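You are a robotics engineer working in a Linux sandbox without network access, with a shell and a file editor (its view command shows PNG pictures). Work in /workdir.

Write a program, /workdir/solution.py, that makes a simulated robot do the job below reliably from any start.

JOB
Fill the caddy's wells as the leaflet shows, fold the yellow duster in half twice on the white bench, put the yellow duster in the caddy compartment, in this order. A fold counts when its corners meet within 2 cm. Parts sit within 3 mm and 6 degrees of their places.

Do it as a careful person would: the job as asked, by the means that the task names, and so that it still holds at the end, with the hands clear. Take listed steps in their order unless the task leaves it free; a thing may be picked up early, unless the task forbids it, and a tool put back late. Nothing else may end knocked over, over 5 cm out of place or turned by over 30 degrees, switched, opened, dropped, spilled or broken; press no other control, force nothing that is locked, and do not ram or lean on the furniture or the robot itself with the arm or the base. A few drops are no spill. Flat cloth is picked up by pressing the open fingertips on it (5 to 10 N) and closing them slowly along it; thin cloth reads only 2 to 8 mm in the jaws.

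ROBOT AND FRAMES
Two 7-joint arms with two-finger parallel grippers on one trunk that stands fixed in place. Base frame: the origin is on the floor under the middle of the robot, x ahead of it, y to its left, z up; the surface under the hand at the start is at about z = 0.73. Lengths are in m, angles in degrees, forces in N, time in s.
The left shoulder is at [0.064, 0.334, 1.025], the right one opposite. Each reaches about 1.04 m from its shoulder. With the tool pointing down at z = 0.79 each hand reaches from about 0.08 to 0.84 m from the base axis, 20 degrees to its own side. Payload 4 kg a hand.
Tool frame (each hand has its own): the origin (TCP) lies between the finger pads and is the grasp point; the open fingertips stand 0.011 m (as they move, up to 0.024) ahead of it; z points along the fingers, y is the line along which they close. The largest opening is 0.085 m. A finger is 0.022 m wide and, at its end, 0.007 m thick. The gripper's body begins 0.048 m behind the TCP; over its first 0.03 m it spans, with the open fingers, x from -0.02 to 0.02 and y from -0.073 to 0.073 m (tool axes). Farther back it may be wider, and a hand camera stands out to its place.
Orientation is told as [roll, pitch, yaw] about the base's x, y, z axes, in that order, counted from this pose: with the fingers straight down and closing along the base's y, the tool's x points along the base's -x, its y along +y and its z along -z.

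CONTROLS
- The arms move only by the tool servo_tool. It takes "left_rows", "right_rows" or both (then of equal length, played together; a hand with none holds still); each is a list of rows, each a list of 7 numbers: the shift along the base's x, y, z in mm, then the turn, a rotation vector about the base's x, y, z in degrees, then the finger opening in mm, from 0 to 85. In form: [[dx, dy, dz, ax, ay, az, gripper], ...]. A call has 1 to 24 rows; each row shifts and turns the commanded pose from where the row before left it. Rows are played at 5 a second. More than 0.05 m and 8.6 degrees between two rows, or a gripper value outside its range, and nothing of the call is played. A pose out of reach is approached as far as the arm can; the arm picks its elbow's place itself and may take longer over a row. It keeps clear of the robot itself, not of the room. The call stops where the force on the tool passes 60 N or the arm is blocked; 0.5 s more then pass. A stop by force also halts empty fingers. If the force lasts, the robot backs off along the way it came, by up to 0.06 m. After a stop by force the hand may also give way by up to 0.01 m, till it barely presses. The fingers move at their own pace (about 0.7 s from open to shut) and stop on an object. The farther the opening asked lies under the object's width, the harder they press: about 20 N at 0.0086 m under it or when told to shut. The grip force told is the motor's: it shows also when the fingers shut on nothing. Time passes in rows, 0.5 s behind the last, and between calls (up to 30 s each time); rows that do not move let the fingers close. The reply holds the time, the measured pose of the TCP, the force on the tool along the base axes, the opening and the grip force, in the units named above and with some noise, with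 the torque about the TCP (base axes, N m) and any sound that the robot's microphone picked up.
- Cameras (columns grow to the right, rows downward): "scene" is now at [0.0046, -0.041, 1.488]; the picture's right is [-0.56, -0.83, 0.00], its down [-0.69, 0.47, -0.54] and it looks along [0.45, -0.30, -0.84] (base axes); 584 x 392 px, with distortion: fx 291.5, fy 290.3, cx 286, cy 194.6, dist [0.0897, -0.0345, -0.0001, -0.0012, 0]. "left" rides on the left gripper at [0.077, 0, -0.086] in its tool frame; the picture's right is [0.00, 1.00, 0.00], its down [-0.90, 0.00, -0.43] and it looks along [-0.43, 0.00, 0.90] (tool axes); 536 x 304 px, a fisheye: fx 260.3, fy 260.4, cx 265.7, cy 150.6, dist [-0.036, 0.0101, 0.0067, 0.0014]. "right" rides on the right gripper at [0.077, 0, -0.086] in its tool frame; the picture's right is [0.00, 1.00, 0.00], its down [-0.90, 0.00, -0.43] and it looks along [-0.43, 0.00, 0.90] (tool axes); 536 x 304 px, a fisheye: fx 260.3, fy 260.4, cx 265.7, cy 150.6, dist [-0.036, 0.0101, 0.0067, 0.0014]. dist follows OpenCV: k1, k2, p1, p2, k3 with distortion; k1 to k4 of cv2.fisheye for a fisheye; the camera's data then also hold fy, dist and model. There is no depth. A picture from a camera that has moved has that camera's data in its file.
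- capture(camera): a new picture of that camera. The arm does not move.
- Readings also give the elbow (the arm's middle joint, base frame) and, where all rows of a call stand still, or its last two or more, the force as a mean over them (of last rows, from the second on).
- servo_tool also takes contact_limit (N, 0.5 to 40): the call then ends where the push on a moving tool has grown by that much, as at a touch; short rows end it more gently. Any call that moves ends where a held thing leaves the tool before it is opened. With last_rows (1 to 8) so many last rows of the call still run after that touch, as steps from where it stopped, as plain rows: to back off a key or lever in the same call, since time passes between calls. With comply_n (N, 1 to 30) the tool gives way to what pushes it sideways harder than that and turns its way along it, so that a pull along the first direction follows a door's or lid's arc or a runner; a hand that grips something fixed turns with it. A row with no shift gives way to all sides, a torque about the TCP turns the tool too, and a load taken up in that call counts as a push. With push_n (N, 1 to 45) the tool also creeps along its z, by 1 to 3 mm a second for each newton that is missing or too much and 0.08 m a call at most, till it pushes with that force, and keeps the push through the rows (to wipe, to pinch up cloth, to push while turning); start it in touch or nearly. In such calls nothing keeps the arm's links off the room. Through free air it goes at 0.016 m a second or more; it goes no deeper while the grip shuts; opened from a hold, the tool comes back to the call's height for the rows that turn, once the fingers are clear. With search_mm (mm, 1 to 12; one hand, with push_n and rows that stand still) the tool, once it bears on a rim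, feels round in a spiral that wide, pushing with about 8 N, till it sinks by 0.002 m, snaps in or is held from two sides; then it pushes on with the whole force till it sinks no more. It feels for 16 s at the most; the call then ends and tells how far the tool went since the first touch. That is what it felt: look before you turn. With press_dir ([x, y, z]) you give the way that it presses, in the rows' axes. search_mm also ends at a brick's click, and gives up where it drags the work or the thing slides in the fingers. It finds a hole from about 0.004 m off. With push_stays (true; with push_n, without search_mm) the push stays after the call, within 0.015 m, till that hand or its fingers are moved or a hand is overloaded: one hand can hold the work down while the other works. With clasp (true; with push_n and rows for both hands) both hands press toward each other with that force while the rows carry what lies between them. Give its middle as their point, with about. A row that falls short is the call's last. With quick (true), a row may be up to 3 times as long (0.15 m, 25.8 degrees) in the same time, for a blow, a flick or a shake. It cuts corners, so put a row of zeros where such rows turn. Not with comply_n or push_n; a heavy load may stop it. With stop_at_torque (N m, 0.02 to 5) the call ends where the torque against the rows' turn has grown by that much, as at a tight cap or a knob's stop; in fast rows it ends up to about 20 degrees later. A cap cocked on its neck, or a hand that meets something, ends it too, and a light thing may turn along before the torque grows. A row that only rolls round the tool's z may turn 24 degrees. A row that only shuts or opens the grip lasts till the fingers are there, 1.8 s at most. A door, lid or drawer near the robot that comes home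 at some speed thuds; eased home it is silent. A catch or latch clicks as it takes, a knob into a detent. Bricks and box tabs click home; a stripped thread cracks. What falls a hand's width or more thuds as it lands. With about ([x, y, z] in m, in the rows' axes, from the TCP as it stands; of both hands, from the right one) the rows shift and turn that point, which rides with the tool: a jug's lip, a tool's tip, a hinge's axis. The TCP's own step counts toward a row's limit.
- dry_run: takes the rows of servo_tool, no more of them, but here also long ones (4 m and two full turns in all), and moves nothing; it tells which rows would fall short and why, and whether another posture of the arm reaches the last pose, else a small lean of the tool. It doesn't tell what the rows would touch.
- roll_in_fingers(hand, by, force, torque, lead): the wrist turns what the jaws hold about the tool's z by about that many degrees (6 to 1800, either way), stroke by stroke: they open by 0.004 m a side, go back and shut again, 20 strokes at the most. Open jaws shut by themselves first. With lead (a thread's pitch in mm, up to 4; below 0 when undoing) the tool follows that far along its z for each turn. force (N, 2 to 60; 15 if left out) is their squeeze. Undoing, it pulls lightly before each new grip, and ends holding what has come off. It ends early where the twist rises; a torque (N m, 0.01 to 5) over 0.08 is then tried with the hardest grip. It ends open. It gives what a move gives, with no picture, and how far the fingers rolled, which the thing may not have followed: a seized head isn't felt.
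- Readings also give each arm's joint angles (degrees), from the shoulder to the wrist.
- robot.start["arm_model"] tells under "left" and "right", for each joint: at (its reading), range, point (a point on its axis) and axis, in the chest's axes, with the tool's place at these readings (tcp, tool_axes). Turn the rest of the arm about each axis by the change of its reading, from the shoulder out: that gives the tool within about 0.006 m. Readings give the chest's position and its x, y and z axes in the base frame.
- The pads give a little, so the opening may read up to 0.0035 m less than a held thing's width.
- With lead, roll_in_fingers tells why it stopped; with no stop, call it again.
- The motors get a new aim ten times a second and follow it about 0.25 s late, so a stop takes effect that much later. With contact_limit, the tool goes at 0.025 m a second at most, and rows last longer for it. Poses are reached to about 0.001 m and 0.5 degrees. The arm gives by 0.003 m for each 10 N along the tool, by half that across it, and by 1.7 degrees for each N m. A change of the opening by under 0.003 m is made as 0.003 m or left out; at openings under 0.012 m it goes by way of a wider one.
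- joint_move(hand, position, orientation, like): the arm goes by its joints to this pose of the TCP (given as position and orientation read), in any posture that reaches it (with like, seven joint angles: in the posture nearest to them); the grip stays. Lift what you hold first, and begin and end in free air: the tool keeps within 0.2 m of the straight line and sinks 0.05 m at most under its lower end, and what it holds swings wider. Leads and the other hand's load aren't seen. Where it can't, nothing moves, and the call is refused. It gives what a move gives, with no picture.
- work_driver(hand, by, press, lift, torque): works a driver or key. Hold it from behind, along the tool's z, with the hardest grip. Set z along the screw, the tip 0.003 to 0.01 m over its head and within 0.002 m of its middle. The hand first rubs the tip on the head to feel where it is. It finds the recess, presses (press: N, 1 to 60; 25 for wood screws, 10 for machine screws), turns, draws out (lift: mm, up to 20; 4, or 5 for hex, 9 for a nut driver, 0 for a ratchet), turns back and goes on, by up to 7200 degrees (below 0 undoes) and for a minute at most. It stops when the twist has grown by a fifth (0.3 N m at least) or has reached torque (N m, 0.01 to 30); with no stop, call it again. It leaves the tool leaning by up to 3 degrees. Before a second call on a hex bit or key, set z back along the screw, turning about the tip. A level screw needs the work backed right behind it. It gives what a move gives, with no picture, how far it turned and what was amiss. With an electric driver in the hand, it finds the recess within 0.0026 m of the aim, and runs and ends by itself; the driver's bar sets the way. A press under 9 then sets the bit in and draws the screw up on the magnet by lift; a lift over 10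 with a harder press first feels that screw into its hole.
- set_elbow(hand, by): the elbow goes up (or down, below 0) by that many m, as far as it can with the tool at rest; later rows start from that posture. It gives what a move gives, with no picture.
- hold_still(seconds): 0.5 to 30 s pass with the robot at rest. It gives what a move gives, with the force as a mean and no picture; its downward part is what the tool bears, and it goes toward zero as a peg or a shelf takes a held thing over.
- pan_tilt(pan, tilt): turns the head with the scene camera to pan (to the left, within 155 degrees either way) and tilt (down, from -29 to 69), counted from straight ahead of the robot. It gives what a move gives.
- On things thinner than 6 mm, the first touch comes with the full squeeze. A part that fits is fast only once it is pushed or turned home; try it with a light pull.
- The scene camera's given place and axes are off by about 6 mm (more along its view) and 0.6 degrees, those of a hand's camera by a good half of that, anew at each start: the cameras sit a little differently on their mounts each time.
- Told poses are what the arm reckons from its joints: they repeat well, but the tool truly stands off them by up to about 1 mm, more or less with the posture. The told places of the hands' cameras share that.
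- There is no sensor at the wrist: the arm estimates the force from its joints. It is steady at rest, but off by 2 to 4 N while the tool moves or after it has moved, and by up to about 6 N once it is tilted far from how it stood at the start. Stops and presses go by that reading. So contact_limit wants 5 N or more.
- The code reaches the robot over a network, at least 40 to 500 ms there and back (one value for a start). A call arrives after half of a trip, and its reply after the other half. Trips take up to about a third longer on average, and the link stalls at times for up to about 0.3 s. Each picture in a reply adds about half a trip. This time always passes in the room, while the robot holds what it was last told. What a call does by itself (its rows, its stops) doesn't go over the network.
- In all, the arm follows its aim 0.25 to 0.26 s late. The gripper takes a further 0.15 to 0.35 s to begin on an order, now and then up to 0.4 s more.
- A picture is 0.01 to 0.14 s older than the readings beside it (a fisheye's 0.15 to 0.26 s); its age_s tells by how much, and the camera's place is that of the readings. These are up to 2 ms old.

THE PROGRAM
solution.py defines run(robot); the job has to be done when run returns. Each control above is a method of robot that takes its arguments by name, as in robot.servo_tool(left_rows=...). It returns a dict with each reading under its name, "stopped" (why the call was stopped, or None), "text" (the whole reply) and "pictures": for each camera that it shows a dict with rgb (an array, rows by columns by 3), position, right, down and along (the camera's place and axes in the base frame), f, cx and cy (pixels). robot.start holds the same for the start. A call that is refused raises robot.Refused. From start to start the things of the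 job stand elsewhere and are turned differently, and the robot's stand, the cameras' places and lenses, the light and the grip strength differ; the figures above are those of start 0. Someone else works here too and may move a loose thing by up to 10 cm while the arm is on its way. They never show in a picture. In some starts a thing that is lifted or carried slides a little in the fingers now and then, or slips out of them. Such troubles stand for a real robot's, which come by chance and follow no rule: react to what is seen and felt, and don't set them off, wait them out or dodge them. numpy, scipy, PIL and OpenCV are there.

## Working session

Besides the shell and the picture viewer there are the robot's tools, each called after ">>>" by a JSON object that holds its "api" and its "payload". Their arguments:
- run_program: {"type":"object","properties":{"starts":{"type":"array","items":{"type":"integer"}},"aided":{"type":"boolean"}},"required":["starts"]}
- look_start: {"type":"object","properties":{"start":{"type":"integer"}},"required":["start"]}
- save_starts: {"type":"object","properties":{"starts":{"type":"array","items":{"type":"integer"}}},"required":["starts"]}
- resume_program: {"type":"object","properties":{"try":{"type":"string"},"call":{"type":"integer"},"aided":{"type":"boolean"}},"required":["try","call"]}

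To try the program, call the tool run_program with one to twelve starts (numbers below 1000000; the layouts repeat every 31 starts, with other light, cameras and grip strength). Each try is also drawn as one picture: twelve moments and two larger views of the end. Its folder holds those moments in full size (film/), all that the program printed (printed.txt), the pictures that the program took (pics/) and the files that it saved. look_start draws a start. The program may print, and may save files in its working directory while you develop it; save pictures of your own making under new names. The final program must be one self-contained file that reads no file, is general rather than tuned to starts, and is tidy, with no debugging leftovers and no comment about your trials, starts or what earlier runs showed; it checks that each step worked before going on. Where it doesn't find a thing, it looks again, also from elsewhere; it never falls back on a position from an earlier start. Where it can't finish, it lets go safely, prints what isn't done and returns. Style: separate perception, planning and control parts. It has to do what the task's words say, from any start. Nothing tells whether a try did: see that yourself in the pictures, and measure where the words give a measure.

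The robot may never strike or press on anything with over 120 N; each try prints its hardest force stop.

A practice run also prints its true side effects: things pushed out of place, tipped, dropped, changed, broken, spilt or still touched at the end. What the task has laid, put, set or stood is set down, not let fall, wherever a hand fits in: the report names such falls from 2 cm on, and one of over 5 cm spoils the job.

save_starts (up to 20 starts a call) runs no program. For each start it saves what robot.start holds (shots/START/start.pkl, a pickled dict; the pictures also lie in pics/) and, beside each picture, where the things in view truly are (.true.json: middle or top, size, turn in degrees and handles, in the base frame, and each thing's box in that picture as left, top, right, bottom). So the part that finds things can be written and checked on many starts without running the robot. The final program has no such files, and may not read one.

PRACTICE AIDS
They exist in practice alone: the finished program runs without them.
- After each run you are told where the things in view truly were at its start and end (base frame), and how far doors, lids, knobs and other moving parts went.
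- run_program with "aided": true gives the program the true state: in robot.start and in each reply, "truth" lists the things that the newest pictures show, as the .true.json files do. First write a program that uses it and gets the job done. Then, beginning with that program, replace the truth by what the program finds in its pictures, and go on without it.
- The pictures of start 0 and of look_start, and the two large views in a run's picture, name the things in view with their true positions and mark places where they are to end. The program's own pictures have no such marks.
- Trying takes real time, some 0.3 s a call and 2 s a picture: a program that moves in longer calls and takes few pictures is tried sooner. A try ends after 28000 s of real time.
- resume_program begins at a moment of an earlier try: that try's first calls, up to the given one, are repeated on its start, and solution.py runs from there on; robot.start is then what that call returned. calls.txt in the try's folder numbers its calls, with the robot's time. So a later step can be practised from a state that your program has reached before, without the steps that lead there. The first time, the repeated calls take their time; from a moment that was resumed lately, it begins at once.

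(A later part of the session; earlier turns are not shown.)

>>> {"api": "run_program", "payload": {"starts": [747,748,751,755,756,757,759,761,762,767,769,771], "aided": true}}

```text
start 747: the program ran to its end; ended at 810 s after 498 calls; force stops 0; side effects: none; picture: runs/058_start747/film.png
truly, at the start (base frame, m): wooden caddy middle [0.499, 0.15, 0.752], turned -45.0 degrees; green wax pot middle [0.642, 0.446, 0.752], turned -157.0 degrees; orange polish bottle middle [0.726, 0.141, 0.768], turned 148.0 degrees; blue polish bottle middle [0.539, 0.412, 0.768], turned 24.0 degrees; white swab tube middle [0.697, 0.222, 0.773], turned -72.0 degrees; red buffing brush middle [0.6, 0.298, 0.775], turned -128.0 degrees; yellow duster middle [0.758, -0.025, 0.73], its own corners [[0.575, -0.023, 0.731], [0.749, -0.202, 0.731], [0.932, -0.029, 0.731], [0.758, 0.151, 0.731]], 100% lying open; white bench top [0.724, 0.12, 0.73], turned -45.0 degrees; caddy compartment top [0.481, 0.132, 0.745], turned -45.0 degrees; polishing project board middle [0.53, 0.18, 0.734], turned -45.0 degrees; light switch rocker middle [0.802, 0.448, 1.193], turned to 7.0 degrees (shut -7.0, open 7.0); polishing kit leaflet middle [0.836, 0.275, 0.863], turned -45.0 degrees
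truly, at the end (base frame, m): wooden caddy middle [0.499, 0.15, 0.752], turned -45.0 degrees; green wax pot middle [0.501, 0.279, 0.769], turned -44.0 degrees; orange polish bottle middle [0.537, 0.242, 0.785], turned -45.0 degrees; blue polish bottle middle [0.572, 0.208, 0.785], turned -46.0 degrees; white swab tube middle [0.603, 0.177, 0.781], turned -46.0 degrees; red buffing brush middle [0.632, 0.147, 0.783], turned -138.0 degrees; yellow duster middle [0.482, 0.119, 0.751], its own corners [[0.491, 0.031, 0.747], [0.484, 0.039, 0.747], [0.481, 0.044, 0.746], [0.487, 0.039, 0.748]], 27% lying open; white bench top [0.724, 0.12, 0.73], turned -45.0 degrees; caddy compartment top [0.481, 0.132, 0.745], turned -45.0 degrees; door middle [0.369, 0.935, 0.999], turned to 0.0 degrees (shut 0.0, open 100.0); door lever middle [0.573, 0.731, 1.021], turned to -0.0 degrees (shut 0.0, open 40.0)
truly, parts that move: light switch rocker turns from -7 (shut) to 7 (open) degrees: 7 at the start, 7 to 7 on the way, 7 at the end; door turns from 0 (shut) to 100 (open) degrees: 0 at the start, 0 to 0 on the way, 0 at the end; door lever turns from 0 (shut) to 40 (open) degrees: -0 at the start, -0 to -0 on the way, -0 at the end
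Done.

start 748: the program ran to its end; ended at 715 s after 500 calls; force stops 0; side effects: none; picture: runs/058_start748/film.png
truly, at the start (base frame, m): wooden caddy middle [0.402, 0.099, 0.752], turned -47.0 degrees; green wax pot middle [0.474, 0.287, 0.761], turned 168.0 degrees; orange polish bottle middle [0.576, 0.362, 0.768], turned 54.0 degrees; blue polish bottle middle [0.533, -0.033, 0.768], turned -109.0 degrees; white swab tube middle [0.602, 0.152, 0.773], turned 136.0 degrees; red buffing brush middle [0.519, 0.195, 0.775], turned -70.0 degrees; yellow duster middle [0.732, -0.155, 0.73], its own corners [[0.554, -0.114, 0.731], [0.685, -0.326, 0.731], [0.901, -0.195, 0.731], [0.769, 0.017, 0.731]], 100% lying open; white bench top [0.653, 0.049, 0.73], turned -45.0 degrees; caddy compartment top [0.383, 0.081, 0.745], turned -47.0 degrees; polishing project board middle [0.434, 0.128, 0.734], turned -47.0 degrees; polishing kit leaflet middle [0.766, 0.204, 0.863], turned -45.0 degrees; door lever middle [0.503, 0.66, 1.021], turned to -0.0 degrees (shut 0.0, open 40.0)
truly, at the end (base frame, m): wooden caddy middle [0.402, 0.099, 0.752], turned -47.0 degrees; green wax pot middle [0.408, 0.228, 0.769], turned -45.0 degrees; orange polish bottle middle [0.444, 0.189, 0.785], turned -45.0 degrees; blue polish bottle middle [0.476, 0.154, 0.785], turned -48.0 degrees; white swab tube middle [0.506, 0.123, 0.781], turned -47.0 degrees; red buffing brush middle [0.535, 0.091, 0.783], turned -155.0 degrees; yellow duster middle [0.384, 0.069, 0.751], its own corners [[0.386, -0.019, 0.748], [0.385, -0.014, 0.747], [0.383, -0.011, 0.746], [0.385, -0.008, 0.749]], 27% lying open; white bench top [0.653, 0.049, 0.73], turned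 -45.0 degrees; caddy compartment top [0.383, 0.081, 0.745], turned -47.0 degrees; door lever middle [0.503, 0.66, 1.021], turned to -0.0 degrees (shut 0.0, open 40.0); polishing project board middle [0.434, 0.128, 0.734], turned -47.0 degrees; light switch rocker middle [0.731, 0.377, 1.193], turned to 7.0 degrees (shut -7.0, open 7.0)
truly, parts that move: door lever turns from 0 (shut) to 40 (open) degrees: -0 at the start, -0 to -0 on the way, -0 at the end; light switch rocker turns from -7 (shut) to 7 (open) degrees: 7 at the start, 7 to 7 on the way, 7 at the end
red buffing brush: the left hand did not get there: stopped in row 8 (left hand): the held thing left the tool; the commanded pose is now the measured one
Done.

start 751: the program ran to its end; ended at 660 s after 440 calls; force stops 0; side effects: none; picture: runs/058_start751/film.png
truly, at the start (base frame, m): wooden caddy middle [0.445, 0.058, 0.752], turned -44.0 degrees; green wax pot middle [0.743, 0.022, 0.753], turned -23.0 degrees; orange polish bottle middle [0.685, 0.061, 0.768], turned -157.0 degrees; blue polish bottle middle [0.476, 0.245, 0.777], turned -67.0 degrees; white swab tube middle [0.607, 0.146, 0.773], turned -44.0 degrees; red buffing brush middle [0.582, 0.331, 0.766], turned -157.0 degrees; yellow duster middle [0.723, -0.131, 0.73], its own corners [[0.54, -0.129, 0.731], [0.713, -0.308, 0.731], [0.897, -0.135, 0.731], [0.723, 0.045, 0.73]], 100% lying open; white bench top [0.689, 0.014, 0.73], turned -45.0 degrees; caddy compartment top [0.427, 0.04, 0.745], turned -44.0 degrees; polishing project board middle [0.474, 0.09, 0.734], turned -44.0 degrees; polishing kit leaflet middle [0.801, 0.169, 0.863], turned -45.0 degrees; door lever middle [0.538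, 0.625, 1.021], turned to -0.0 degrees (shut 0.0, open 40.0)
truly, at the end (base frame, m): wooden caddy middle [0.445, 0.058, 0.752], turned -44.0 degrees; green wax pot middle [0.443, 0.187, 0.769], turned -43.0 degrees; orange polish bottle middle [0.481, 0.151, 0.785], turned -43.0 degrees; blue polish bottle middle [0.516, 0.117, 0.785], turned -43.0 degrees; white swab tube middle [0.547, 0.087, 0.781], turned -42.0 degrees; red buffing brush middle [0.579, 0.059, 0.783], turned 43.0 degrees; yellow duster middle [0.429, 0.028, 0.751], its own corners [[0.439, -0.059, 0.747], [0.437, -0.054, 0.746], [0.436, -0.05, 0.746], [0.437, -0.05, 0.749]], 26% lying open; white bench top [0.689, 0.014, 0.73], turned -45.0 degrees; caddy compartment top [0.427, 0.04, 0.745], turned -44.0 degrees; door lever middle [0.538, 0.625, 1.021], turned to -0.0 degrees (shut 0.0, open 40.0); polishing project board middle [0.475, 0.09, 0.734], turned -44.0 degrees; door middle [0.334, 0.829, 0.999], turned to 0.0 degrees (shut 0.0, open 100.0)
truly, parts that move: door lever turns from 0 (shut) to 40 (open) degrees: -0 at the start, -0 to -0 on the way, -0 at the end; door turns from 0 (shut) to 100 (open) degrees: 0 at the start, 0 to 0 on the way, 0 at the end; light switch rocker turns from -7 (shut) to 7 (open) degrees: 7 at the start, 7 to 7 on the way, 7 at the end
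Done.

start 755: the program ran to its end; ended at 648 s after 448 calls; force stops 0; side effects: none; picture: runs/058_start755/film.png
truly, at the start (base frame, m): wooden caddy middle [0.47, 0.041, 0.752], turned -47.0 degrees; green wax pot middle [0.585, 0.163, 0.761], turned 26.0 degrees; orange polish bottle middle [0.525, 0.231, 0.777], turned -22.0 degrees; blue polish bottle middle [0.543, 0.332, 0.768], turned 9.0 degrees; white swab tube middle [0.689, 0.002, 0.765], turned -78.0 degrees; red buffing brush middle [0.73, 0.052, 0.766], turned 40.0 degrees; yellow duster middle [0.723, -0.131, 0.73], its own corners [[0.54, -0.129, 0.731], [0.713, -0.308, 0.731], [0.897, -0.135, 0.731], [0.723, 0.044, 0.73]], 100% lying open; white bench top [0.689, 0.014, 0.73], turned -45.0 degrees; caddy compartment top [0.451, 0.023, 0.745], turned -47.0 degrees; polishing project board middle [0.501, 0.07, 0.734], turned -47.0 degrees; polishing kit leaflet middle [0.801, 0.169, 0.863], turned -45.0 degrees; door lever middle [0.538, 0.625, 1.021], turned to -0.0 degrees (shut 0.0, open 40.0)
truly, at the end (base frame, m): wooden caddy middle [0.47, 0.041, 0.752], turned -47.0 degrees; green wax pot middle [0.477, 0.169, 0.769], turned -48.0 degrees; orange polish bottle middle [0.512, 0.131, 0.785], turned -47.0 degrees; blue polish bottle middle [0.545, 0.096, 0.785], turned -49.0 degrees; white swab tube middle [0.575, 0.064, 0.781], turned -50.0 degrees; red buffing brush middle [0.603, 0.032, 0.783], turned 131.0 degrees; yellow duster middle [0.453, 0.011, 0.751], its own corners [[0.458, -0.075, 0.748], [0.456, -0.072, 0.747], [0.456, -0.07, 0.746], [0.457, -0.064, 0.749]], 26% lying open; white bench top [0.689, 0.014, 0.73], turned -45.0 degrees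; caddy compartment top [0.451, 0.023, 0.745], turned -47.0 degrees; door lever middle [0.538, 0.625, 1.021], turned to -0.0 degrees (shut 0.0, open 40.0); polishing project board middle [0.501, 0.07, 0.734], turned -47.0 degrees; light switch rocker middle [0.766, 0.342, 1.193], turned to 7.0 degrees (shut -7.0, open 7.0); door middle [0.334, 0.829, 0.999], turned to 0.0 degrees (shut 0.0, open 100.0)
truly, parts that move: door lever turns from 0 (shut) to 40 (open) degrees: -0 at the start, -0 to -0 on the way, -0 at the end; door turns from 0 (shut) to 100 (open) degrees: 0 at the start, 0 to 0 on the way, 0 at the end; light switch rocker turns from -7 (shut) to 7 (open) degrees: 7 at the start, 7 to 7 on the way, 7 at the end
Done.

start 756: the program ran to its end; ended at 799 s after 498 calls; force stops 0; side effects: none; picture: runs/058_start756/film.png
truly, at the start (base frame, m): wooden caddy middle [0.361, -0.156, 0.752], turned -86.0 degrees; green wax pot middle [0.54, -0.376, 0.752], turned 121.0 degrees; orange polish bottle middle [0.397, -0.323, 0.777], turned -166.0 degrees; blue polish bottle middle [0.558, -0.096, 0.777], turned -123.0 degrees; white swab tube middle [0.526, -0.252, 0.773], turned -177.0 degrees; red buffing brush middle [0.695, -0.056, 0.766], turned -179.0 degrees; yellow duster middle [0.418, -0.571, 0.73], its own corners [[0.281, -0.45, 0.731], [0.294, -0.699, 0.731], [0.546, -0.689, 0.731], [0.533, -0.44, 0.731]], 100% lying open; white bench top [0.497, -0.377, 0.73], turned -90.0 degrees; caddy compartment top [0.335, -0.158, 0.745], turned -86.0 degrees; door middle [0.822, 0.45, 0.999], turned to 0.0 degrees (shut 0.0, open 100.0); primer can middle [0.717, -0.677, 0.809], turned -105.0 degrees; polishing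 kit leaflet middle [0.686, -0.347, 0.863], turned -90.0 degrees; door lever middle [0.822, 0.161, 1.021], turned to -0.0 degrees (shut 0.0, open 40.0); silicone tub middle [0.697, -0.857, 0.78], turned -76.0 degrees
truly, at the end (base frame, m): wooden caddy middle [0.361, -0.156, 0.752], turned -86.0 degrees; green wax pot middle [0.447, -0.06, 0.769], turned -86.0 degrees; orange polish bottle middle [0.45, -0.112, 0.785], turned -87.0 degrees; blue polish bottle middle [0.453, -0.16, 0.785], turned -85.0 degrees; white swab tube middle [0.456, -0.203, 0.781], turned -86.0 degrees; red buffing brush middle [0.46, -0.246, 0.783], turned 20.0 degrees; yellow duster middle [0.327, -0.168, 0.751], its own corners [[0.278, -0.241, 0.747], [0.275, -0.233, 0.746], [0.274, -0.229, 0.746], [0.282, -0.231, 0.749]], 27% lying open; white bench top [0.497, -0.377, 0.73], turned -90.0 degrees; caddy compartment top [0.335, -0.158, 0.745], turned -86.0 degrees
truly, parts that move: door turns from 0 (shut) to 100 (open) degrees: 0 at the start, 0 to 0 on the way, 0 at the end; door lever turns from 0 (shut) to 40 (open) degrees: -0 at the start, -0 to -0 on the way, -0 at the end; light switch rocker turns from -7 (shut) to 7 (open) degrees: 7 at the start, 7 to 7 on the way, 7 at the end
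Done.

start 757: the program ran to its end; ended at 921 s after 548 calls; force stops 0; side effects: none; picture: runs/058_start757/film.png
truly, at the start (base frame, m): wooden caddy middle [0.457, -0.042, 0.752], turned -37.0 degrees; green wax pot middle [0.618, 0.072, 0.761], turned 21.0 degrees; orange polish bottle middle [0.717, 0.004, 0.768], turned -50.0 degrees; blue polish bottle middle [0.511, 0.173, 0.777], turned -45.0 degrees; white swab tube middle [0.524, 0.262, 0.764], turned -98.0 degrees; red buffing brush middle [0.609, 0.258, 0.766], turned -169.0 degrees; yellow duster middle [0.74, -0.233, 0.73], its own corners [[0.558, -0.212, 0.731], [0.712, -0.408, 0.731], [0.912, -0.254, 0.731], [0.758, -0.058, 0.731]], 100% lying open; white bench top [0.689, -0.057, 0.73], turned -45.0 degrees; caddy compartment top [0.441, -0.063, 0.745], turned -37.0 degrees; light switch rocker middle [0.766, 0.271, 1.193], turned to 7.0 degrees (shut -7.0, open 7.0); polishing project board middle [0.494, 0.004, 0.734], turned -45.0 degrees; polishing kit leaflet middle [0.801, 0.098, 0.863], turned -45.0 degrees; door lever middle [0.538, 0.554, 1.021], turned to -0.0 degrees (shut 0.0, open 40.0)
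truly, at the end (base frame, m): wooden caddy middle [0.457, -0.043, 0.752], turned -37.0 degrees; green wax pot middle [0.44, 0.085, 0.769], turned -37.0 degrees; orange polish bottle middle [0.482, 0.053, 0.785], turned -37.0 degrees; blue polish bottle middle [0.52, 0.025, 0.785], turned -37.0 degrees; white swab tube middle [0.556, -0.001, 0.781], turned -38.0 degrees; red buffing brush middle [0.589, -0.027, 0.783], turned 169.0 degrees; yellow duster middle [0.441, -0.073, 0.751], its own corners [[0.46, -0.156, 0.747], [0.465, -0.155, 0.747], [0.464, -0.15, 0.746], [0.459, -0.147, 0.749]], 26% lying open; white bench top [0.689, -0.057, 0.73], turned -45.0 degrees; caddy compartment top [0.441, -0.063, 0.745], turned -37.0 degrees; door lever middle [0.538, 0.554, 1.021], turned to -0.0 degrees (shut 0.0, open 40.0); polishing project board middle [0.494, 0.003, 0.734], turned -45.0 degrees; light switch rocker middle [0.766, 0.271, 1.193], turned to 7.0 degrees (shut -7.0, open 7.0)
truly, parts that move: light switch rocker turns from -7 (shut) to 7 (open) degrees: 7 at the start, 7 to 7 on the way, 7 at the end; door lever turns from 0 (shut) to 40 (open) degrees: -0 at the start, -0 to -0 on the way, -0 at the end
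white swab tube: the left hand did not get there: stopped in row 12 (left hand): the held thing left the tool; the commanded pose is now the measured one
white swab tube: it is not where it was seen
Done.

start 759: the program ran to its end; ended at 870 s after 557 calls; force stops 0; side effects: none; picture: runs/058_start759/film.png
truly, at the start (base frame, m): wooden caddy middle [0.359, -0.147, 0.752], turned -90.0 degrees; green wax pot middle [0.605, -0.019, 0.752], turned -36.0 degrees; orange polish bottle middle [0.524, -0.181, 0.777], turned 101.0 degrees; blue polish bottle middle [0.529, 0.022, 0.768], turned 174.0 degrees; white swab tube middle [0.469, -0.312, 0.764], turned -154.0 degrees; red buffing brush middle [0.454, 0.012, 0.766], turned -55.0 degrees; yellow duster middle [0.419, -0.453, 0.73], its own corners [[0.291, -0.323, 0.731], [0.287, -0.572, 0.731], [0.539, -0.579, 0.731], [0.543, -0.329, 0.731]], 100% lying open; white bench top [0.497, -0.327, 0.73], turned -90.0 degrees; caddy compartment top [0.333, -0.147, 0.745], turned -90.0 degrees; polishing project board middle [0.402, -0.147, 0.734], turned -90.0 degrees; primer can middle [0.717, -0.627, 0.809], turned -105.0 degrees; polishing kit leaflet middle [0.686, -0.297, 0.863], turned -90.0 degrees; silicone tub middle [0.697, -0.807, 0.78], turned -76.0 degrees; light switch rocker middle [0.784, -0.15, 1.193], turned to 7.0 degrees (shut -7.0, open 7.0)
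truly, at the end (base frame, m): wooden caddy middle [0.359, -0.147, 0.752], turned -90.0 degrees; green wax pot middle [0.451, -0.057, 0.769], turned -89.0 degrees; orange polish bottle middle [0.452, -0.109, 0.785], turned -90.0 degrees; blue polish bottle middle [0.451, -0.157, 0.785], turned -90.0 degrees; white swab tube middle [0.452, -0.201, 0.781], turned -91.0 degrees; red buffing brush middle [0.451, -0.243, 0.783], turned -85.0 degrees; yellow duster middle [0.324, -0.157, 0.751], its own corners [[0.273, -0.227, 0.748], [0.274, -0.224, 0.747], [0.274, -0.218, 0.746], [0.28, -0.219, 0.749]], 27% lying open; white bench top [0.497, -0.327, 0.73], turned -90.0 degrees; caddy compartment top [0.333, -0.147, 0.745], turned -90.0 degrees
truly, parts that move: light switch rocker turns from -7 (shut) to 7 (open) degrees: 7 at the start, 7 to 7 on the way, 7 at the end; door lever turns from 0 (shut) to 40 (open) degrees: -0 at the start, -0 to -0 on the way, -0 at the end
Done.

start 761: the program ran to its end; ended at 754 s after 509 calls; force stops 0; side effects: none; picture: runs/058_start761/film.png
truly, at the start (base frame, m): wooden caddy middle [0.36, -0.212, 0.752], turned -87.0 degrees; green wax pot middle [0.618, -0.078, 0.752], turned -157.0 degrees; orange polish bottle middle [0.535, -0.207, 0.777], turned -8.0 degrees; blue polish bottle middle [0.492, -0.388, 0.769], turned -126.0 degrees; white swab tube middle [0.529, -0.287, 0.773], turned 81.0 degrees; red buffing brush middle [0.532, -0.101, 0.775], turned -159.0 degrees; yellow duster middle [0.419, -0.503, 0.73], its own corners [[0.291, -0.373, 0.731], [0.287, -0.622, 0.731], [0.539, -0.629, 0.731], [0.543, -0.379, 0.731]], 100% lying open; white bench top [0.497, -0.377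, 0.73], turned -90.0 degrees; caddy compartment top [0.334, -0.213, 0.745], turned -87.0 degrees; polishing project board middle [0.403, -0.21, 0.734], turned -87.0 degrees; light switch rocker middle [0.784, -0.2, 1.193], turned to 7.0 degrees (shut -7.0, open 7.0); polishing kit leaflet middle [0.686, -0.347, 0.863], turned -90.0 degrees; primer can middle [0.717, -0.677, 0.809], turned -105.0 degrees; door lever middle [0.822, 0.162, 1.021], turned to -0.0 degrees (shut 0.0, open 40.0)
truly, at the end (base frame, m): wooden caddy middle [0.36, -0.212, 0.752], turned -87.0 degrees; green wax pot middle [0.447, -0.117, 0.769], turned -88.0 degrees; orange polish bottle middle [0.45, -0.17, 0.785], turned -88.0 degrees; blue polish bottle middle [0.452, -0.218, 0.785], turned -87.0 degrees; white swab tube middle [0.454, -0.262, 0.781], turned -88.0 degrees; red buffing brush middle [0.457, -0.304, 0.783], turned -179.0 degrees; yellow duster middle [0.326, -0.228, 0.75], its own corners [[0.274, -0.298, 0.748], [0.274, -0.293, 0.747], [0.276, -0.291, 0.746], [0.28, -0.29, 0.749]], 27% lying open; white bench top [0.497, -0.377, 0.73], turned -90.0 degrees; caddy compartment top [0.334, -0.213, 0.745], turned -87.0 degrees
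truly, parts that move: light switch rocker turns from -7 (shut) to 7 (open) degrees: 7 at the start, 7 to 7 on the way, 7 at the end; door lever turns from 0 (shut) to 40 (open) degrees: -0 at the start, -0 to -0 on the way, -0 at the end
Done.

start 762: the program ran to its end; ended at 760 s after 472 calls; force stops 0; side effects: none; picture: runs/058_start762/film.png
truly, at the start (base frame, m): wooden caddy middle [0.409, 0.07, 0.752], turned -46.0 degrees; green wax pot middle [0.683, 0.08, 0.752], turned 112.0 degrees; orange polish bottle middle [0.57, 0.144, 0.777], turned -16.0 degrees; blue polish bottle middle [0.566, 0.379, 0.768], turned -81.0 degrees; white swab tube middle [0.508, 0.328, 0.764], turned -12.0 degrees; red buffing brush middle [0.463, 0.264, 0.775], turned 22.0 degrees; yellow duster middle [0.687, -0.095, 0.73], its own corners [[0.504, -0.093, 0.731], [0.678, -0.273, 0.731], [0.861, -0.099, 0.731], [0.688, 0.08, 0.73]], 100% lying open; white bench top [0.653, 0.049, 0.73], turned -45.0 degrees; caddy compartment top [0.39, 0.051, 0.745], turned -46.0 degrees; light switch rocker middle [0.731, 0.377, 1.193], turned to 7.0 degrees (shut -7.0, open 7.0); polishing kit leaflet middle [0.766, 0.204, 0.863], turned -45.0 degrees; polishing project board middle [0.44, 0.099, 0.734], turned -46.0 degrees; door lever middle [0.503, 0.66, 1.021], turned to -0.0 degrees (shut 0.0, open 40.0)
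truly, at the end (base frame, m): wooden caddy middle [0.409, 0.07, 0.752], turned -46.0 degrees; green wax pot middle [0.414, 0.198, 0.769], turned -44.0 degrees; orange polish bottle middle [0.449, 0.16, 0.785], turned -46.0 degrees; blue polish bottle middle [0.483, 0.126, 0.785], turned -47.0 degrees; white swab tube middle [0.513, 0.095, 0.781], turned -47.0 degrees; red buffing brush middle [0.542, 0.064, 0.783], turned 1.0 degrees; yellow duster middle [0.392, 0.041, 0.751], its own corners [[0.398, -0.045, 0.747], [0.398, -0.041, 0.746], [0.399, -0.039, 0.746], [0.4, -0.035, 0.749]], 26% lying open; white bench top [0.653, 0.049, 0.73], turned -45.0 degrees; caddy compartment top [0.39, 0.052, 0.745], turned -46.0 degrees; door lever middle [0.503, 0.66, 1.021], turned to -0.0 degrees (shut 0.0, open 40.0); light switch rocker middle [0.731, 0.377, 1.193], turned to 7.0 degrees (shut -7.0, open 7.0); polishing project board middle [0.44, 0.099, 0.734], turned -46.0 degrees
truly, parts that move: light switch rocker turns from -7 (shut) to 7 (open) degrees: 7 at the start, 7 to 7 on the way, 7 at the end; door lever turns from 0 (shut) to 40 (open) degrees: -0 at the start, -0 to -0 on the way, -0 at the end
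Done.

start 767: the program ran to its end; ended at 702 s after 470 calls; force stops 0; side effects: none; picture: runs/058_start767/film.png
truly, at the start (base frame, m): wooden caddy middle [0.429, 0.079, 0.752], turned -45.0 degrees; green wax pot middle [0.49, 0.247, 0.761], turned -91.0 degrees; orange polish bottle middle [0.614, 0.113, 0.777], turned -127.0 degrees; blue polish bottle middle [0.66, 0.062, 0.769], turned 164.0 degrees; white swab tube middle [0.559, 0.352, 0.764], turned -96.0 degrees; red buffing brush middle [0.384, 0.262, 0.766], turned -133.0 degrees; yellow duster middle [0.687, -0.095, 0.73], its own corners [[0.504, -0.093, 0.731], [0.678, -0.273, 0.731], [0.861, -0.099, 0.731], [0.688, 0.08, 0.731]], 100% lying open; white bench top [0.653, 0.049, 0.73], turned -45.0 degrees; caddy compartment top [0.41, 0.061, 0.745], turned -45.0 degrees; light switch rocker middle [0.731, 0.377, 1.193], turned to 7.0 degrees (shut -7.0, open 7.0); door lever middle [0.503, 0.66, 1.021], turned to -0.0 degrees (shut 0.0, open 40.0); polishing project board middle [0.459, 0.11, 0.734], turned -45.0 degrees; polishing kit leaflet middle [0.766, 0.204, 0.863], turned -45.0 degrees
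truly, at the end (base frame, m): wooden caddy middle [0.429, 0.079, 0.752], turned -45.0 degrees; green wax pot middle [0.43, 0.208, 0.769], turned -45.0 degrees; orange polish bottle middle [0.467, 0.17, 0.785], turned -45.0 degrees; blue polish bottle middle [0.501, 0.136, 0.785], turned -45.0 degrees; white swab tube middle [0.532, 0.105, 0.781], turned -45.0 degrees; red buffing brush middle [0.562, 0.075, 0.783], turned -144.0 degrees; yellow duster middle [0.415, 0.048, 0.75], its own corners [[0.422, -0.038, 0.747], [0.421, -0.035, 0.747], [0.422, -0.032, 0.746], [0.421, -0.029, 0.749]], 27% lying open; white bench top [0.653, 0.049, 0.73], turned -45.0 degrees; caddy compartment top [0.41, 0.061, 0.745], turned -45.0 degrees; door lever middle [0.503, 0.66, 1.021], turned to -0.0 degrees (shut 0.0, open 40.0); polishing project board middle [0.459, 0.109, 0.734], turned -45.0 degrees; light switch rocker middle [0.731, 0.377, 1.193], turned to 7.0 degrees (shut -7.0, open 7.0)
truly, parts that move: light switch rocker turns from -7 (shut) to 7 (open) degrees: 7 at the start, 7 to 7 on the way, 7 at the end; door lever turns from 0 (shut) to 40 (open) degrees: -0 at the start, -0 to -0 on the way, -0 at the end
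Done.

start 769: the program ran to its end; ended at 241 s after 165 calls; force stops 0; side effects: none; picture: runs/058_start769/film.png
truly, at the start (base frame, m): wooden caddy middle [0.359, -0.197, 0.752], turned -90.0 degrees; green wax pot middle [0.544, -0.22, 0.761], turned -119.0 degrees; orange polish bottle middle [0.673, -0.09, 0.768], turned 21.0 degrees; blue polish bottle middle [0.534, -0.089, 0.777], turned -90.0 degrees; white swab tube middle [0.614, -0.072, 0.764], turned 18.0 degrees; red buffing brush middle [0.556, -0.375, 0.766], turned -127.0 degrees; yellow duster middle [0.373, -0.492, 0.73], its own corners [[0.224, -0.386, 0.731], [0.264, -0.632, 0.731], [0.513, -0.595, 0.731], [0.473, -0.349, 0.731]], 100% lying open; white bench top [0.497, -0.377, 0.73], turned -90.0 degrees; caddy compartment top [0.333, -0.197, 0.745], turned -90.0 degrees; door middle [0.822, 0.45, 0.999], turned to 0.0 degrees (shut 0.0, open 100.0); primer can middle [0.717, -0.677, 0.809], turned -105.0 degrees; door lever middle [0.822, 0.161, 1.021], turned to -0.0 degrees (shut 0.0, open 40.0); silicone tub middle [0.697, -0.857, 0.78], turned -76.0 degrees; polishing kit leaflet middle [0.686, -0.347, 0.863], turned -90.0 degrees
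truly, at the end (base frame, m): wooden caddy middle [0.359, -0.197, 0.752], turned -90.0 degrees; green wax pot middle [0.451, -0.107, 0.769], turned -90.0 degrees; orange polish bottle middle [0.725, -0.179, 0.748], turned -31.0 degrees; blue polish bottle middle [0.534, -0.089, 0.777], turned -90.0 degrees; white swab tube middle [0.614, -0.072, 0.764], turned 18.0 degrees; red buffing brush middle [0.556, -0.375, 0.766], turned -127.0 degrees; yellow duster middle [0.373, -0.492, 0.73], its own corners [[0.224, -0.386, 0.731], [0.264, -0.632, 0.731], [0.513, -0.595, 0.731], [0.473, -0.349, 0.731]], 100% lying open; white bench top [0.497, -0.377, 0.73], turned -90.0 degrees; caddy compartment top [0.333, -0.197, 0.745], turned -90.0 degrees
truly, parts that move: door turns from 0 (shut) to 100 (open) degrees: 0 at the start, 0 to 0 on the way, 0 at the end; door lever turns from 0 (shut) to 40 (open) degrees: -0 at the start, -0 to -0 on the way, -0 at the end
orange polish bottle: the right hand did not get there: stopped in row 6 (right hand): the held thing left the tool; the commanded pose is now the measured one
Stopped: not found: orange polish bottle
Not done: fill the caddy's wells; fold the duster in half; fold it in half again; put it in the compartment

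start 771: the program ran to its end; ended at 650 s after 440 calls; force stops 0; side effects: none; picture: runs/058_start771/film.png
truly, at the start (base frame, m): wooden caddy middle [0.359, -0.147, 0.752], turned -90.0 degrees; green wax pot middle [0.537, 0.001, 0.756], turned 56.0 degrees; orange polish bottle middle [0.516, -0.116, 0.777], turned -138.0 degrees; blue polish bottle middle [0.641, -0.032, 0.768], turned 103.0 degrees; white swab tube middle [0.532, -0.234, 0.773], turned -52.0 degrees; red buffing brush middle [0.546, -0.335, 0.767], turned 66.0 degrees; yellow duster middle [0.419, -0.454, 0.73], its own corners [[0.291, -0.323, 0.731], [0.286, -0.572, 0.731], [0.539, -0.579, 0.731], [0.543, -0.33, 0.73]], 100% lying open; white bench top [0.497, -0.327, 0.73], turned -90.0 degrees; caddy compartment top [0.333, -0.147, 0.745], turned -90.0 degrees; door middle [0.822, 0.5, 0.999], turned to 0.0 degrees (shut 0.0, open 100.0); primer can middle [0.717, -0.627, 0.809], turned -105.0 degrees; silicone tub middle [0.697, -0.807, 0.78], turned -76.0 degrees; door lever middle [0.822, 0.211, 1.021], turned to -0.0 degrees (shut 0.0, open 40.0)
truly, at the end (base frame, m): wooden caddy middle [0.359, -0.148, 0.752], turned -90.0 degrees; green wax pot middle [0.451, -0.059, 0.769], turned -91.0 degrees; orange polish bottle middle [0.45, -0.11, 0.785], turned -90.0 degrees; blue polish bottle middle [0.45, -0.159, 0.785], turned -90.0 degrees; white swab tube middle [0.45, -0.203, 0.781], turned -91.0 degrees; red buffing brush middle [0.45, -0.244, 0.783], turned 95.0 degrees; yellow duster middle [0.318, -0.512, 0.731], its own corners [[0.191, -0.575, 0.731], [0.441, -0.576, 0.731], [0.441, -0.564, 0.731], [0.191, -0.566, 0.731]], 52%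 lying open; white bench top [0.497, -0.327, 0.73], turned -90.0 degrees; caddy compartment top [0.333, -0.148, 0.745], turned -90.0 degrees
truly, parts that move: door turns from 0 (shut) to 100 (open) degrees: 0 at the start, 0 to 0 on the way, 0 at the end; door lever turns from 0 (shut) to 40 (open) degrees: -0 at the start, -0 to -0 on the way, -0 at the end
orange polish bottle: the right hand did not get there: stopped in row 4 (right hand): the held thing left the tool; the commanded pose is now the measured one
Stopped: the duster could not be slid along: stopped in row 3 (right hand): the held thing left the tool; the commanded pose is now the measured one
Not done: fold it in half again; put it in the compartment
```

```bash
cd /workdir; echo 771; tail -32 runs/058_start771/log.txt | cut -c1-220; echo; echo 769; sed -n '/MOVE orange/,$p' runs/058_start769/log.txt | cut -c1-200 | head -24; for s in 748 757 771; do echo $s; grep -B4 -A8 "STOP.*left hand): the held\|STOP.*row 4 (right hand): the held" runs/058_start$s/log.txt | cut -c1-170 | head -16; done; python3 tmp/g2.py 058
```

```text
771
 542.1 REL pinched (-291 0 1) (-281 -250 1) (-64 -257 1) (-39 -8 1) max 344 top 16 [126, 127, 109, 108]
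 549.4 SPOT (-169 -122) (-170 -120) 18.0 18.0
 552.2 TRAVEL 385 right [ 0.326 -0.567  0.866] 9 -56 [-14.  20.  28. 125.  -5.  32. -48.] 
 555.4 TRAVEL 387 left [ 0.332 -0.349  0.866] 9 -25 [67. 63.  1. 35. -4. 74. 26.] 
 556.5 GLANCE (array([1, 1, 1, 1]), '(-296 -242) (-50 -254) (-38 -6) (-289 7)', np.True_)
 556.5 REL flat (-288 7 1) (-296 -242 1) (-49 -254 1) (-36 -5 1) max 355 top 7 
 563.8 PRESS [(np.float64(-2.4), 9, np.float64(6.0)), (np.float64(-2.3), 9, np.float64(5.8))]
 572.8 GATHERED [array([ 0. , -1.1,  6.3]), array([1.4, 1.1, 3.7])]
 576.4 FIRM [1.9, 1.9]
 577.6 FLANKS [107.5 105.  108.  107.5]
 577.6 REL pinched (-273 8 1) (-283 -242 1) (-63 -251 1) (-57 -1 1) max 334 top 18 [105, 111, 111, 109]
 598.7 TRAVEL 411 left [0.175 0.021 1.   ] 0 -80 [ 50.   7. -22. 108.   3.  65.  77.] 
 598.7 SWING left [ 50.   7. -22. 108.   3.  65.  77.]
 605.9 SWUNG left [-64.   6.   6. 109.  -1.  65.  81.]
 605.9 REL fold1 (-284 -115 1) (-279 -364 1) (-263 -364 1) (-275 -115 1) max 250 top 23 gap 15
 624.8 TRAVEL 421 right [ 0.326 -0.541  0.904] 0 -41 [-26.  16.  16. 118.  -6.  47. -35.] 
 625.9 FIND 1 (array([1, 1, 1, 0]), '(-296 -235) (-48 -240) (-40 -110) (-293 -110)', array([-2.,  6.,  3.,  2.]))
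 627.3 TRAVEL 424 right [ 0.31  -0.525  0.904] 0 -42 [-24.  13.  16. 122.  -5.  46. -36.] 
 628.4 FIND 2 (array([1, 1, 1, 1]), '(-296 -235) (-48 -241) (-39 -111) (-290 -106)', array([-3.,  6.,  1.,  6.]))
 628.4 REL swung (-297 -235 1) (-47 -241 1) (-48 -227 1) (-296 -225 1) max 250 top 15 gap 14
 628.4 SIZE [-3.  6.  1.  6.]
 628.4 TO EDGE [-28.2063 -22.8086   0.    ]
 634.1 TRAVEL 428 right [ 0.275 -0.546  0.867] 0 84 [-51.  16.  -7. 127.   3.  37.  80.] 
 635.2 GLANCE (array([1, 0, 0, 1]), '(-297 -235) (-47 -244) (-41 -120) (-291 -108)', np.True_)
 642.2 PRESS [(np.float64(-2.7), 0, np.float64(7.5))]
 642.2 STOP 436 servo_tool stopped in row 3 (right hand): the held thing left the tool; the commanded pose is now the measured one
 645.1 SETBACK the duster could not be slid along: stopped in row 3 (right hand): the held thing left the tool; the commanded pose is now the measured one
 645.1 EXC  plan) |                 ~~~~~~~~~~~~~~~~~~^^^^^^^^^^^^^^^^^^^^ |   File "solution.py", line 2719, in take_by_faces |     for grip, way in plan(self.draw_to_edge(stage)): |                           ~~~~~~~~~~
 647.2 TRAVEL 438 right [ 0.281 -0.576  1.   ] 0 80 [-56.   6.  -8. 109.   1.  65.  79.] 
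 647.2 SWING right [-56.   6.  -8. 109.   1.  65.  79.]
 649.8 SWUNG right [-68.   6.   3. 109.  -0.  65.  81.]
 649.8 END cpu 28

769
 132.2 MOVE orange polish bottle True right 4.2 -20 [ 55.  39.  46. 111. -38.  47. -88.]
 145.4 TRAVEL 104 right [ 0.674 -0.089  0.842] 20 89 [31. 58.  1. 52. 21. 70. 82.] 
 146.6 TAKE orange polish bottle 0.71 [ 0.1354 -0.1042 -0.0109]
 155.0 STOP 112 servo_tool stopped in row 6 (right hand): the held thing left the tool; the commanded pose is now the measured one
 157.0 SETBACK the right hand did not get there: stopped in row 6 (right hand): the held thing left the tool; the commanded pose is now the measured one
 157.0 TRAVEL 112 right [ 0.452 -0.158  0.838] 20 -89 [31. 54.  4. 60. 14. 65. 66.] 
 164.6 TRAVEL 117 right [ 0.674 -0.039  0.92 ] 2 75 [24. 58. -4. 34.  3. 86. 74.] 
 168.5 TRAVEL 120 right [ 0.674 -0.139  0.946] 0 143 [ 12.  53. -16.  43.  12.  85. 137.] 
 172.8 TRAVEL 123 right [ 0.614 -0.089  0.92 ] 0 77 [22. 46. -2. 60.  2. 74. 76.] 
 177.5 TRAVEL 126 right [ 0.519 -0.357  0.92 ] 0 83 [-2. 27.  3. 95. -2. 58. 85.] 
 182.3 TRAVEL 130 right [ 0.519 -0.207  0.92 ] 0 85 [12. 30. -4. 92.  2. 59. 83.] 
 186.8 TRAVEL 133 right [ 0.619 -0.067  0.92 ] 0 75 [23. 48. -4. 56.  3. 76. 73.] 
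 191.1 TRAVEL 136 right [ 0.499 -0.057  0.92 ] 0 68 [29. 34. -4. 83.  3. 63. 66.] 
 195.5 TRAVEL 139 right [ 0.369 -0.057  0.92 ] 0 59 [ 36.  22.  -7. 104.   3.  54.  56.] 
 200.4 TRAVEL 142 right [ 0.299 -0.227  0.92 ] 0 57 [ 23.   4.  -0. 129.  -0.  47.  57.] 
 204.9 TRAVEL 145 right [ 0.349 -0.377  0.92 ] 0 89 [  2.   8.  13. 124.  -2.  48.  92.] 
 209.3 TRAVEL 148 right [ 0.329 -0.577  0.92 ] 0 123 [-24.  17.  24. 113.  -9.  52. 132.] 
 213.5 TRAVEL 151 right [ 0.499 -0.577  0.92 ] 0 129 [-19.  33.  17.  86. -10.  62. 138.] 
 218.6 TRAVEL 154 right [ 0.449 -0.227  0.92 ] 0 85 [ 25.  21.  13. 106.  -6.  54.  91.] 
 223.6 TRAVEL 157 right [ 0.699 -0.058  0.92 ] 5 97 [25. 58.  7. 35. -6. 82. 99.] 
 229.1 TRAVEL 160 right [ 0.299 -0.057  0.92 ] 0 51 [ 56.  16.   9. 113.  -3.  51.  55.] 
 230.3 SETBACK not found: orange polish bottle
 230.3 EXC 2842, in worked |     step(*arguments) |     ~~~~^^^^^^^^^^^^ |   File "solution.py", line 2215, in fill_all |     self.fill(part) |     ~~~~~~~~~^^^^^^ |   File "solution.py", line 2242, i
 233.2 TRAVEL 163 right [ 0.278 -0.082  1.   ] 0 80 [ 52.   6.   4. 109.  -0.  65.  81.] 
748
 352.9 LABEL white swab tube 0 (0, 0, [0.402, 0.099], -47.0)
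 352.9 MOVE red buffing brush True left 0.3 0 [ 44.  44.  27.  84. -22.  57.  49.]
 359.5 TRAVEL 260 left [0.519 0.194 0.843] 0 36 [ 46.  43.  48.  98. -37.  56.  -4.] AWRY
 360.6 TAKE red buffing brush 0.59 [ 0.1319 -0.0646  0.2372]
 368.7 STOP 269 servo_tool stopped in row 8 (left hand): the held thing left the tool; the commanded pose is now the measured one
 370.9 SETBACK the left hand did not get there: stopped in row 8 (left hand): the held thing left the tool; the commanded pose is now the measured one
 370.9 TRAVEL 269 left [0.535 0.09  0.836] 0 -23 [ 39.  49.  38.  79. -31.  62.  23.] AWRY
 378.8 TRAVEL 275 left [0.484 0.23  0.92 ] 0 -27 [ 39.  27.  37. 101. -19.  58.  45.] AWRY
 381.6 TRAVEL 279 left [0.554 0.159 0.92 ] 0 -21 [ 40.  38.  36.  82. -23.  67.  39.] AWRY
 382.7 MOVE red buffing brush True left 0.2 0 [ 40.  38.  36.  82. -23.  67.  39.]
 388.3 TRAVEL 286 left [0.552 0.176 0.843] 0 17 [ 42.  45.  43.  90. -34.  59.  10.] AWRY
 389.4 TAKE red buffing brush 0.59 [-0.0966  0.0799  0.0003]
 400.5 TRAVEL 295 left [0.535 0.091 0.836] 0 -23 [ 44.  44.  30.  86. -25.  56.  43.] 
757
 301.1 LABEL blue polish bottle 0 (0, 0, [0.457, -0.043], -37.0)
 301.1 MOVE white swab tube True left 0.1 0 [34. 50. -4. 68.  4. 62. 21.]
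 308.7 TRAVEL 196 left [0.524 0.262 0.833] 0 -42 [  6.  36.  -3. 100.   2.  44.  40.] 
 310.0 TAKE white swab tube 0.79 [-0.3539  0.3897  0.2098]
 319.0 STOP 204 servo_tool stopped in row 12 (left hand): the held thing left the tool; the commanded pose is now the measured one
 322.4 SETBACK the left hand did not get there: stopped in row 12 (left hand): the held thing left the tool; the commanded pose is now the measured one
 322.4 TRAVEL 204 left [ 0.555 -0.002  0.836] 0 -6 [24. 50. -0. 70.  0. 60. 19.] 
 331.6 TRAVEL 209 left [0.488 0.297 0.92 ] 0 -36 [  4.  24.  -0. 101.   0.  55.  36.] 
 335.1 TRAVEL 212 left [0.559 0.227 0.92 ] 0 -28 [11. 33. -1. 84.  0. 62. 28.] 
 336.4 MOVE white swab tube False left 37.8 -30 [11. 33. -1. 84.  0. 62. 28.]
 345.5 TRAVEL 218 left [ 0.264 -0.038  0.816] 30 -75 [ 73.  40. -13. 108.  48.  54.  36.] AWRY
 346.8 TAKE white swab tube 0.21 [-0.0034 -3.4311 -0.0934]
 346.8 SETBACK it is not where it was seen
771
 134.3 LABEL green wax pot -1 (-1, 0, [0.359, -0.148], -90.0)
 134.3 MOVE orange polish bottle True right 0.2 0 [  64.   41.   49.  109.  -40.   49. -114.]
 141.0 TRAVEL 103 right [ 0.515 -0.116  0.849] 0 -65 [ 43.  40.  29.  92. -22.  54. -46.] 
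 142.1 TAKE orange polish bottle 0.56 [-0.2095 -0.0075 -0.2029]
 150.8 STOP 111 servo_tool stopped in row 4 (right hand): the held thing left the tool; the commanded pose is now the measured one
 152.3 SETBACK the right hand did not get there: stopped in row 4 (right hand): the held thing left the tool; the commanded pose is now the measured one
 152.3 TRAVEL 111 right [ 0.45  -0.109  0.836] 0 -90 [ 43.  43.  30.  90. -25.  54. -51.] 
 160.1 TRAVEL 116 right [ 0.515 -0.066  0.92 ] 0 -110 [ 53.  39.  41.  82. -26.  68. -90.] AWRY
 163.0 TRAVEL 120 right [ 0.515 -0.166  0.92 ] 0 -100 [ 46.  35.  43.  91. -25.  64. -78.] AWRY
 164.1 MOVE orange polish bottle True right 0.0 0 [ 46.  35.  43.  91. -25.  64. -78.]
 169.4 TRAVEL 127 right [ 0.526 -0.109  0.849] 0 -95 [ 46.  43.  36.  89. -29.  57. -72.] AWRY
 170.5 TAKE orange polish bottle 0.77 [-0.251   0.0184  0.0943]
 181.5 TRAVEL 135 right [ 0.45  -0.109  0.837] 0 -100 [ 54.  37.  37. 104. -29.  48. -73.] AWRY
058_start747 fold2 ( 12  -3) ( 11   5) ( -4   1) 16.5 | end ( 10   0) (  2   2) ( -6   2) 16.1 [-0.  1.]  33   [-12.   5.   7.   2.]
058_start748 fold2 (  7  -3) (  5   8) ( -2   1) 11.2 | end (  4  -3) ( -4   4) ( -3   0) 10.6 [0. 1.]  35   [-10.  -1.   4.   5.]
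058_start751 fold2 (  6  -2) (  5   5) ( -5   2) 11.7 | end (  5  -2) ( -3   3) ( -4   2)  9.8 [-0.  1.]  39   [-21.   8.   4.   3.]
058_start755 fold2 (  7   1) (  3  10) ( -2   3) 10.4 | end (  3  -1) ( -5   6) ( -2   1) 10.6 [0. 1.]  36   [-13.  -2.   6.   4.]
058_start756 fold2 ( 10   4) (  7  11) ( -4   1) 14.9 | end (  8   2) ( -1   7) ( -4  -1) 12.6 [-0.1  1. ]  34   [-10.  -5.   9.   2.]
058_start757 fold2 ( -3  -1) ( -4   8) ( -3   4)  9.1 | end ( -4  -4) (-10   2) ( -5   4) 10.0 [-0.1  1. ]  35   [-13.  -6.   6.   1.]
058_start759 fold2 (  6   1) (  4  12) ( -5   2) 13.5 | end (  3  -1) ( -5   6) ( -6   0) 10.6 [0. 1.]  38   [ -9. -10.   8.   2.]
058_start761 fold2 (  8   1) (  5  10) ( -3   2) 11.3 | end (  5   0) ( -3   6) ( -2   2) 10.0 [-0.1  1. ]  32   [-5. -4.  6.  2.]
058_start762 fold2 (  2  -1) (  1   8) ( -4   2)  9.1 | end (  3  -3) ( -3   5) ( -1   2) 10.0 [0. 1.]  37   [-12.  -1.   4.   3.]
058_start767 fold2 (  3  -1) (  0   8) ( -2   3)  9.5 | end (  3  -1) ( -4   4) ( -1   3)  8.6 [0. 1.]  34   [-9. -3.  5.  4.]
[[5.8, -0.4], [3.7, 8.5], [0.0, 0.0], [-3.4, 2.1]] [[4.0, 2.1], [3.9, 2.2], [0.0, 0.0], [1.1, 0.9]]
[[4.1, -1.2], [-3.6, 4.5], [0.0, 0.0], [-3.4, 1.5]] [[3.4, 1.6], [2.8, 1.6], [0.0, 0.0], [1.8, 1.4]]
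```

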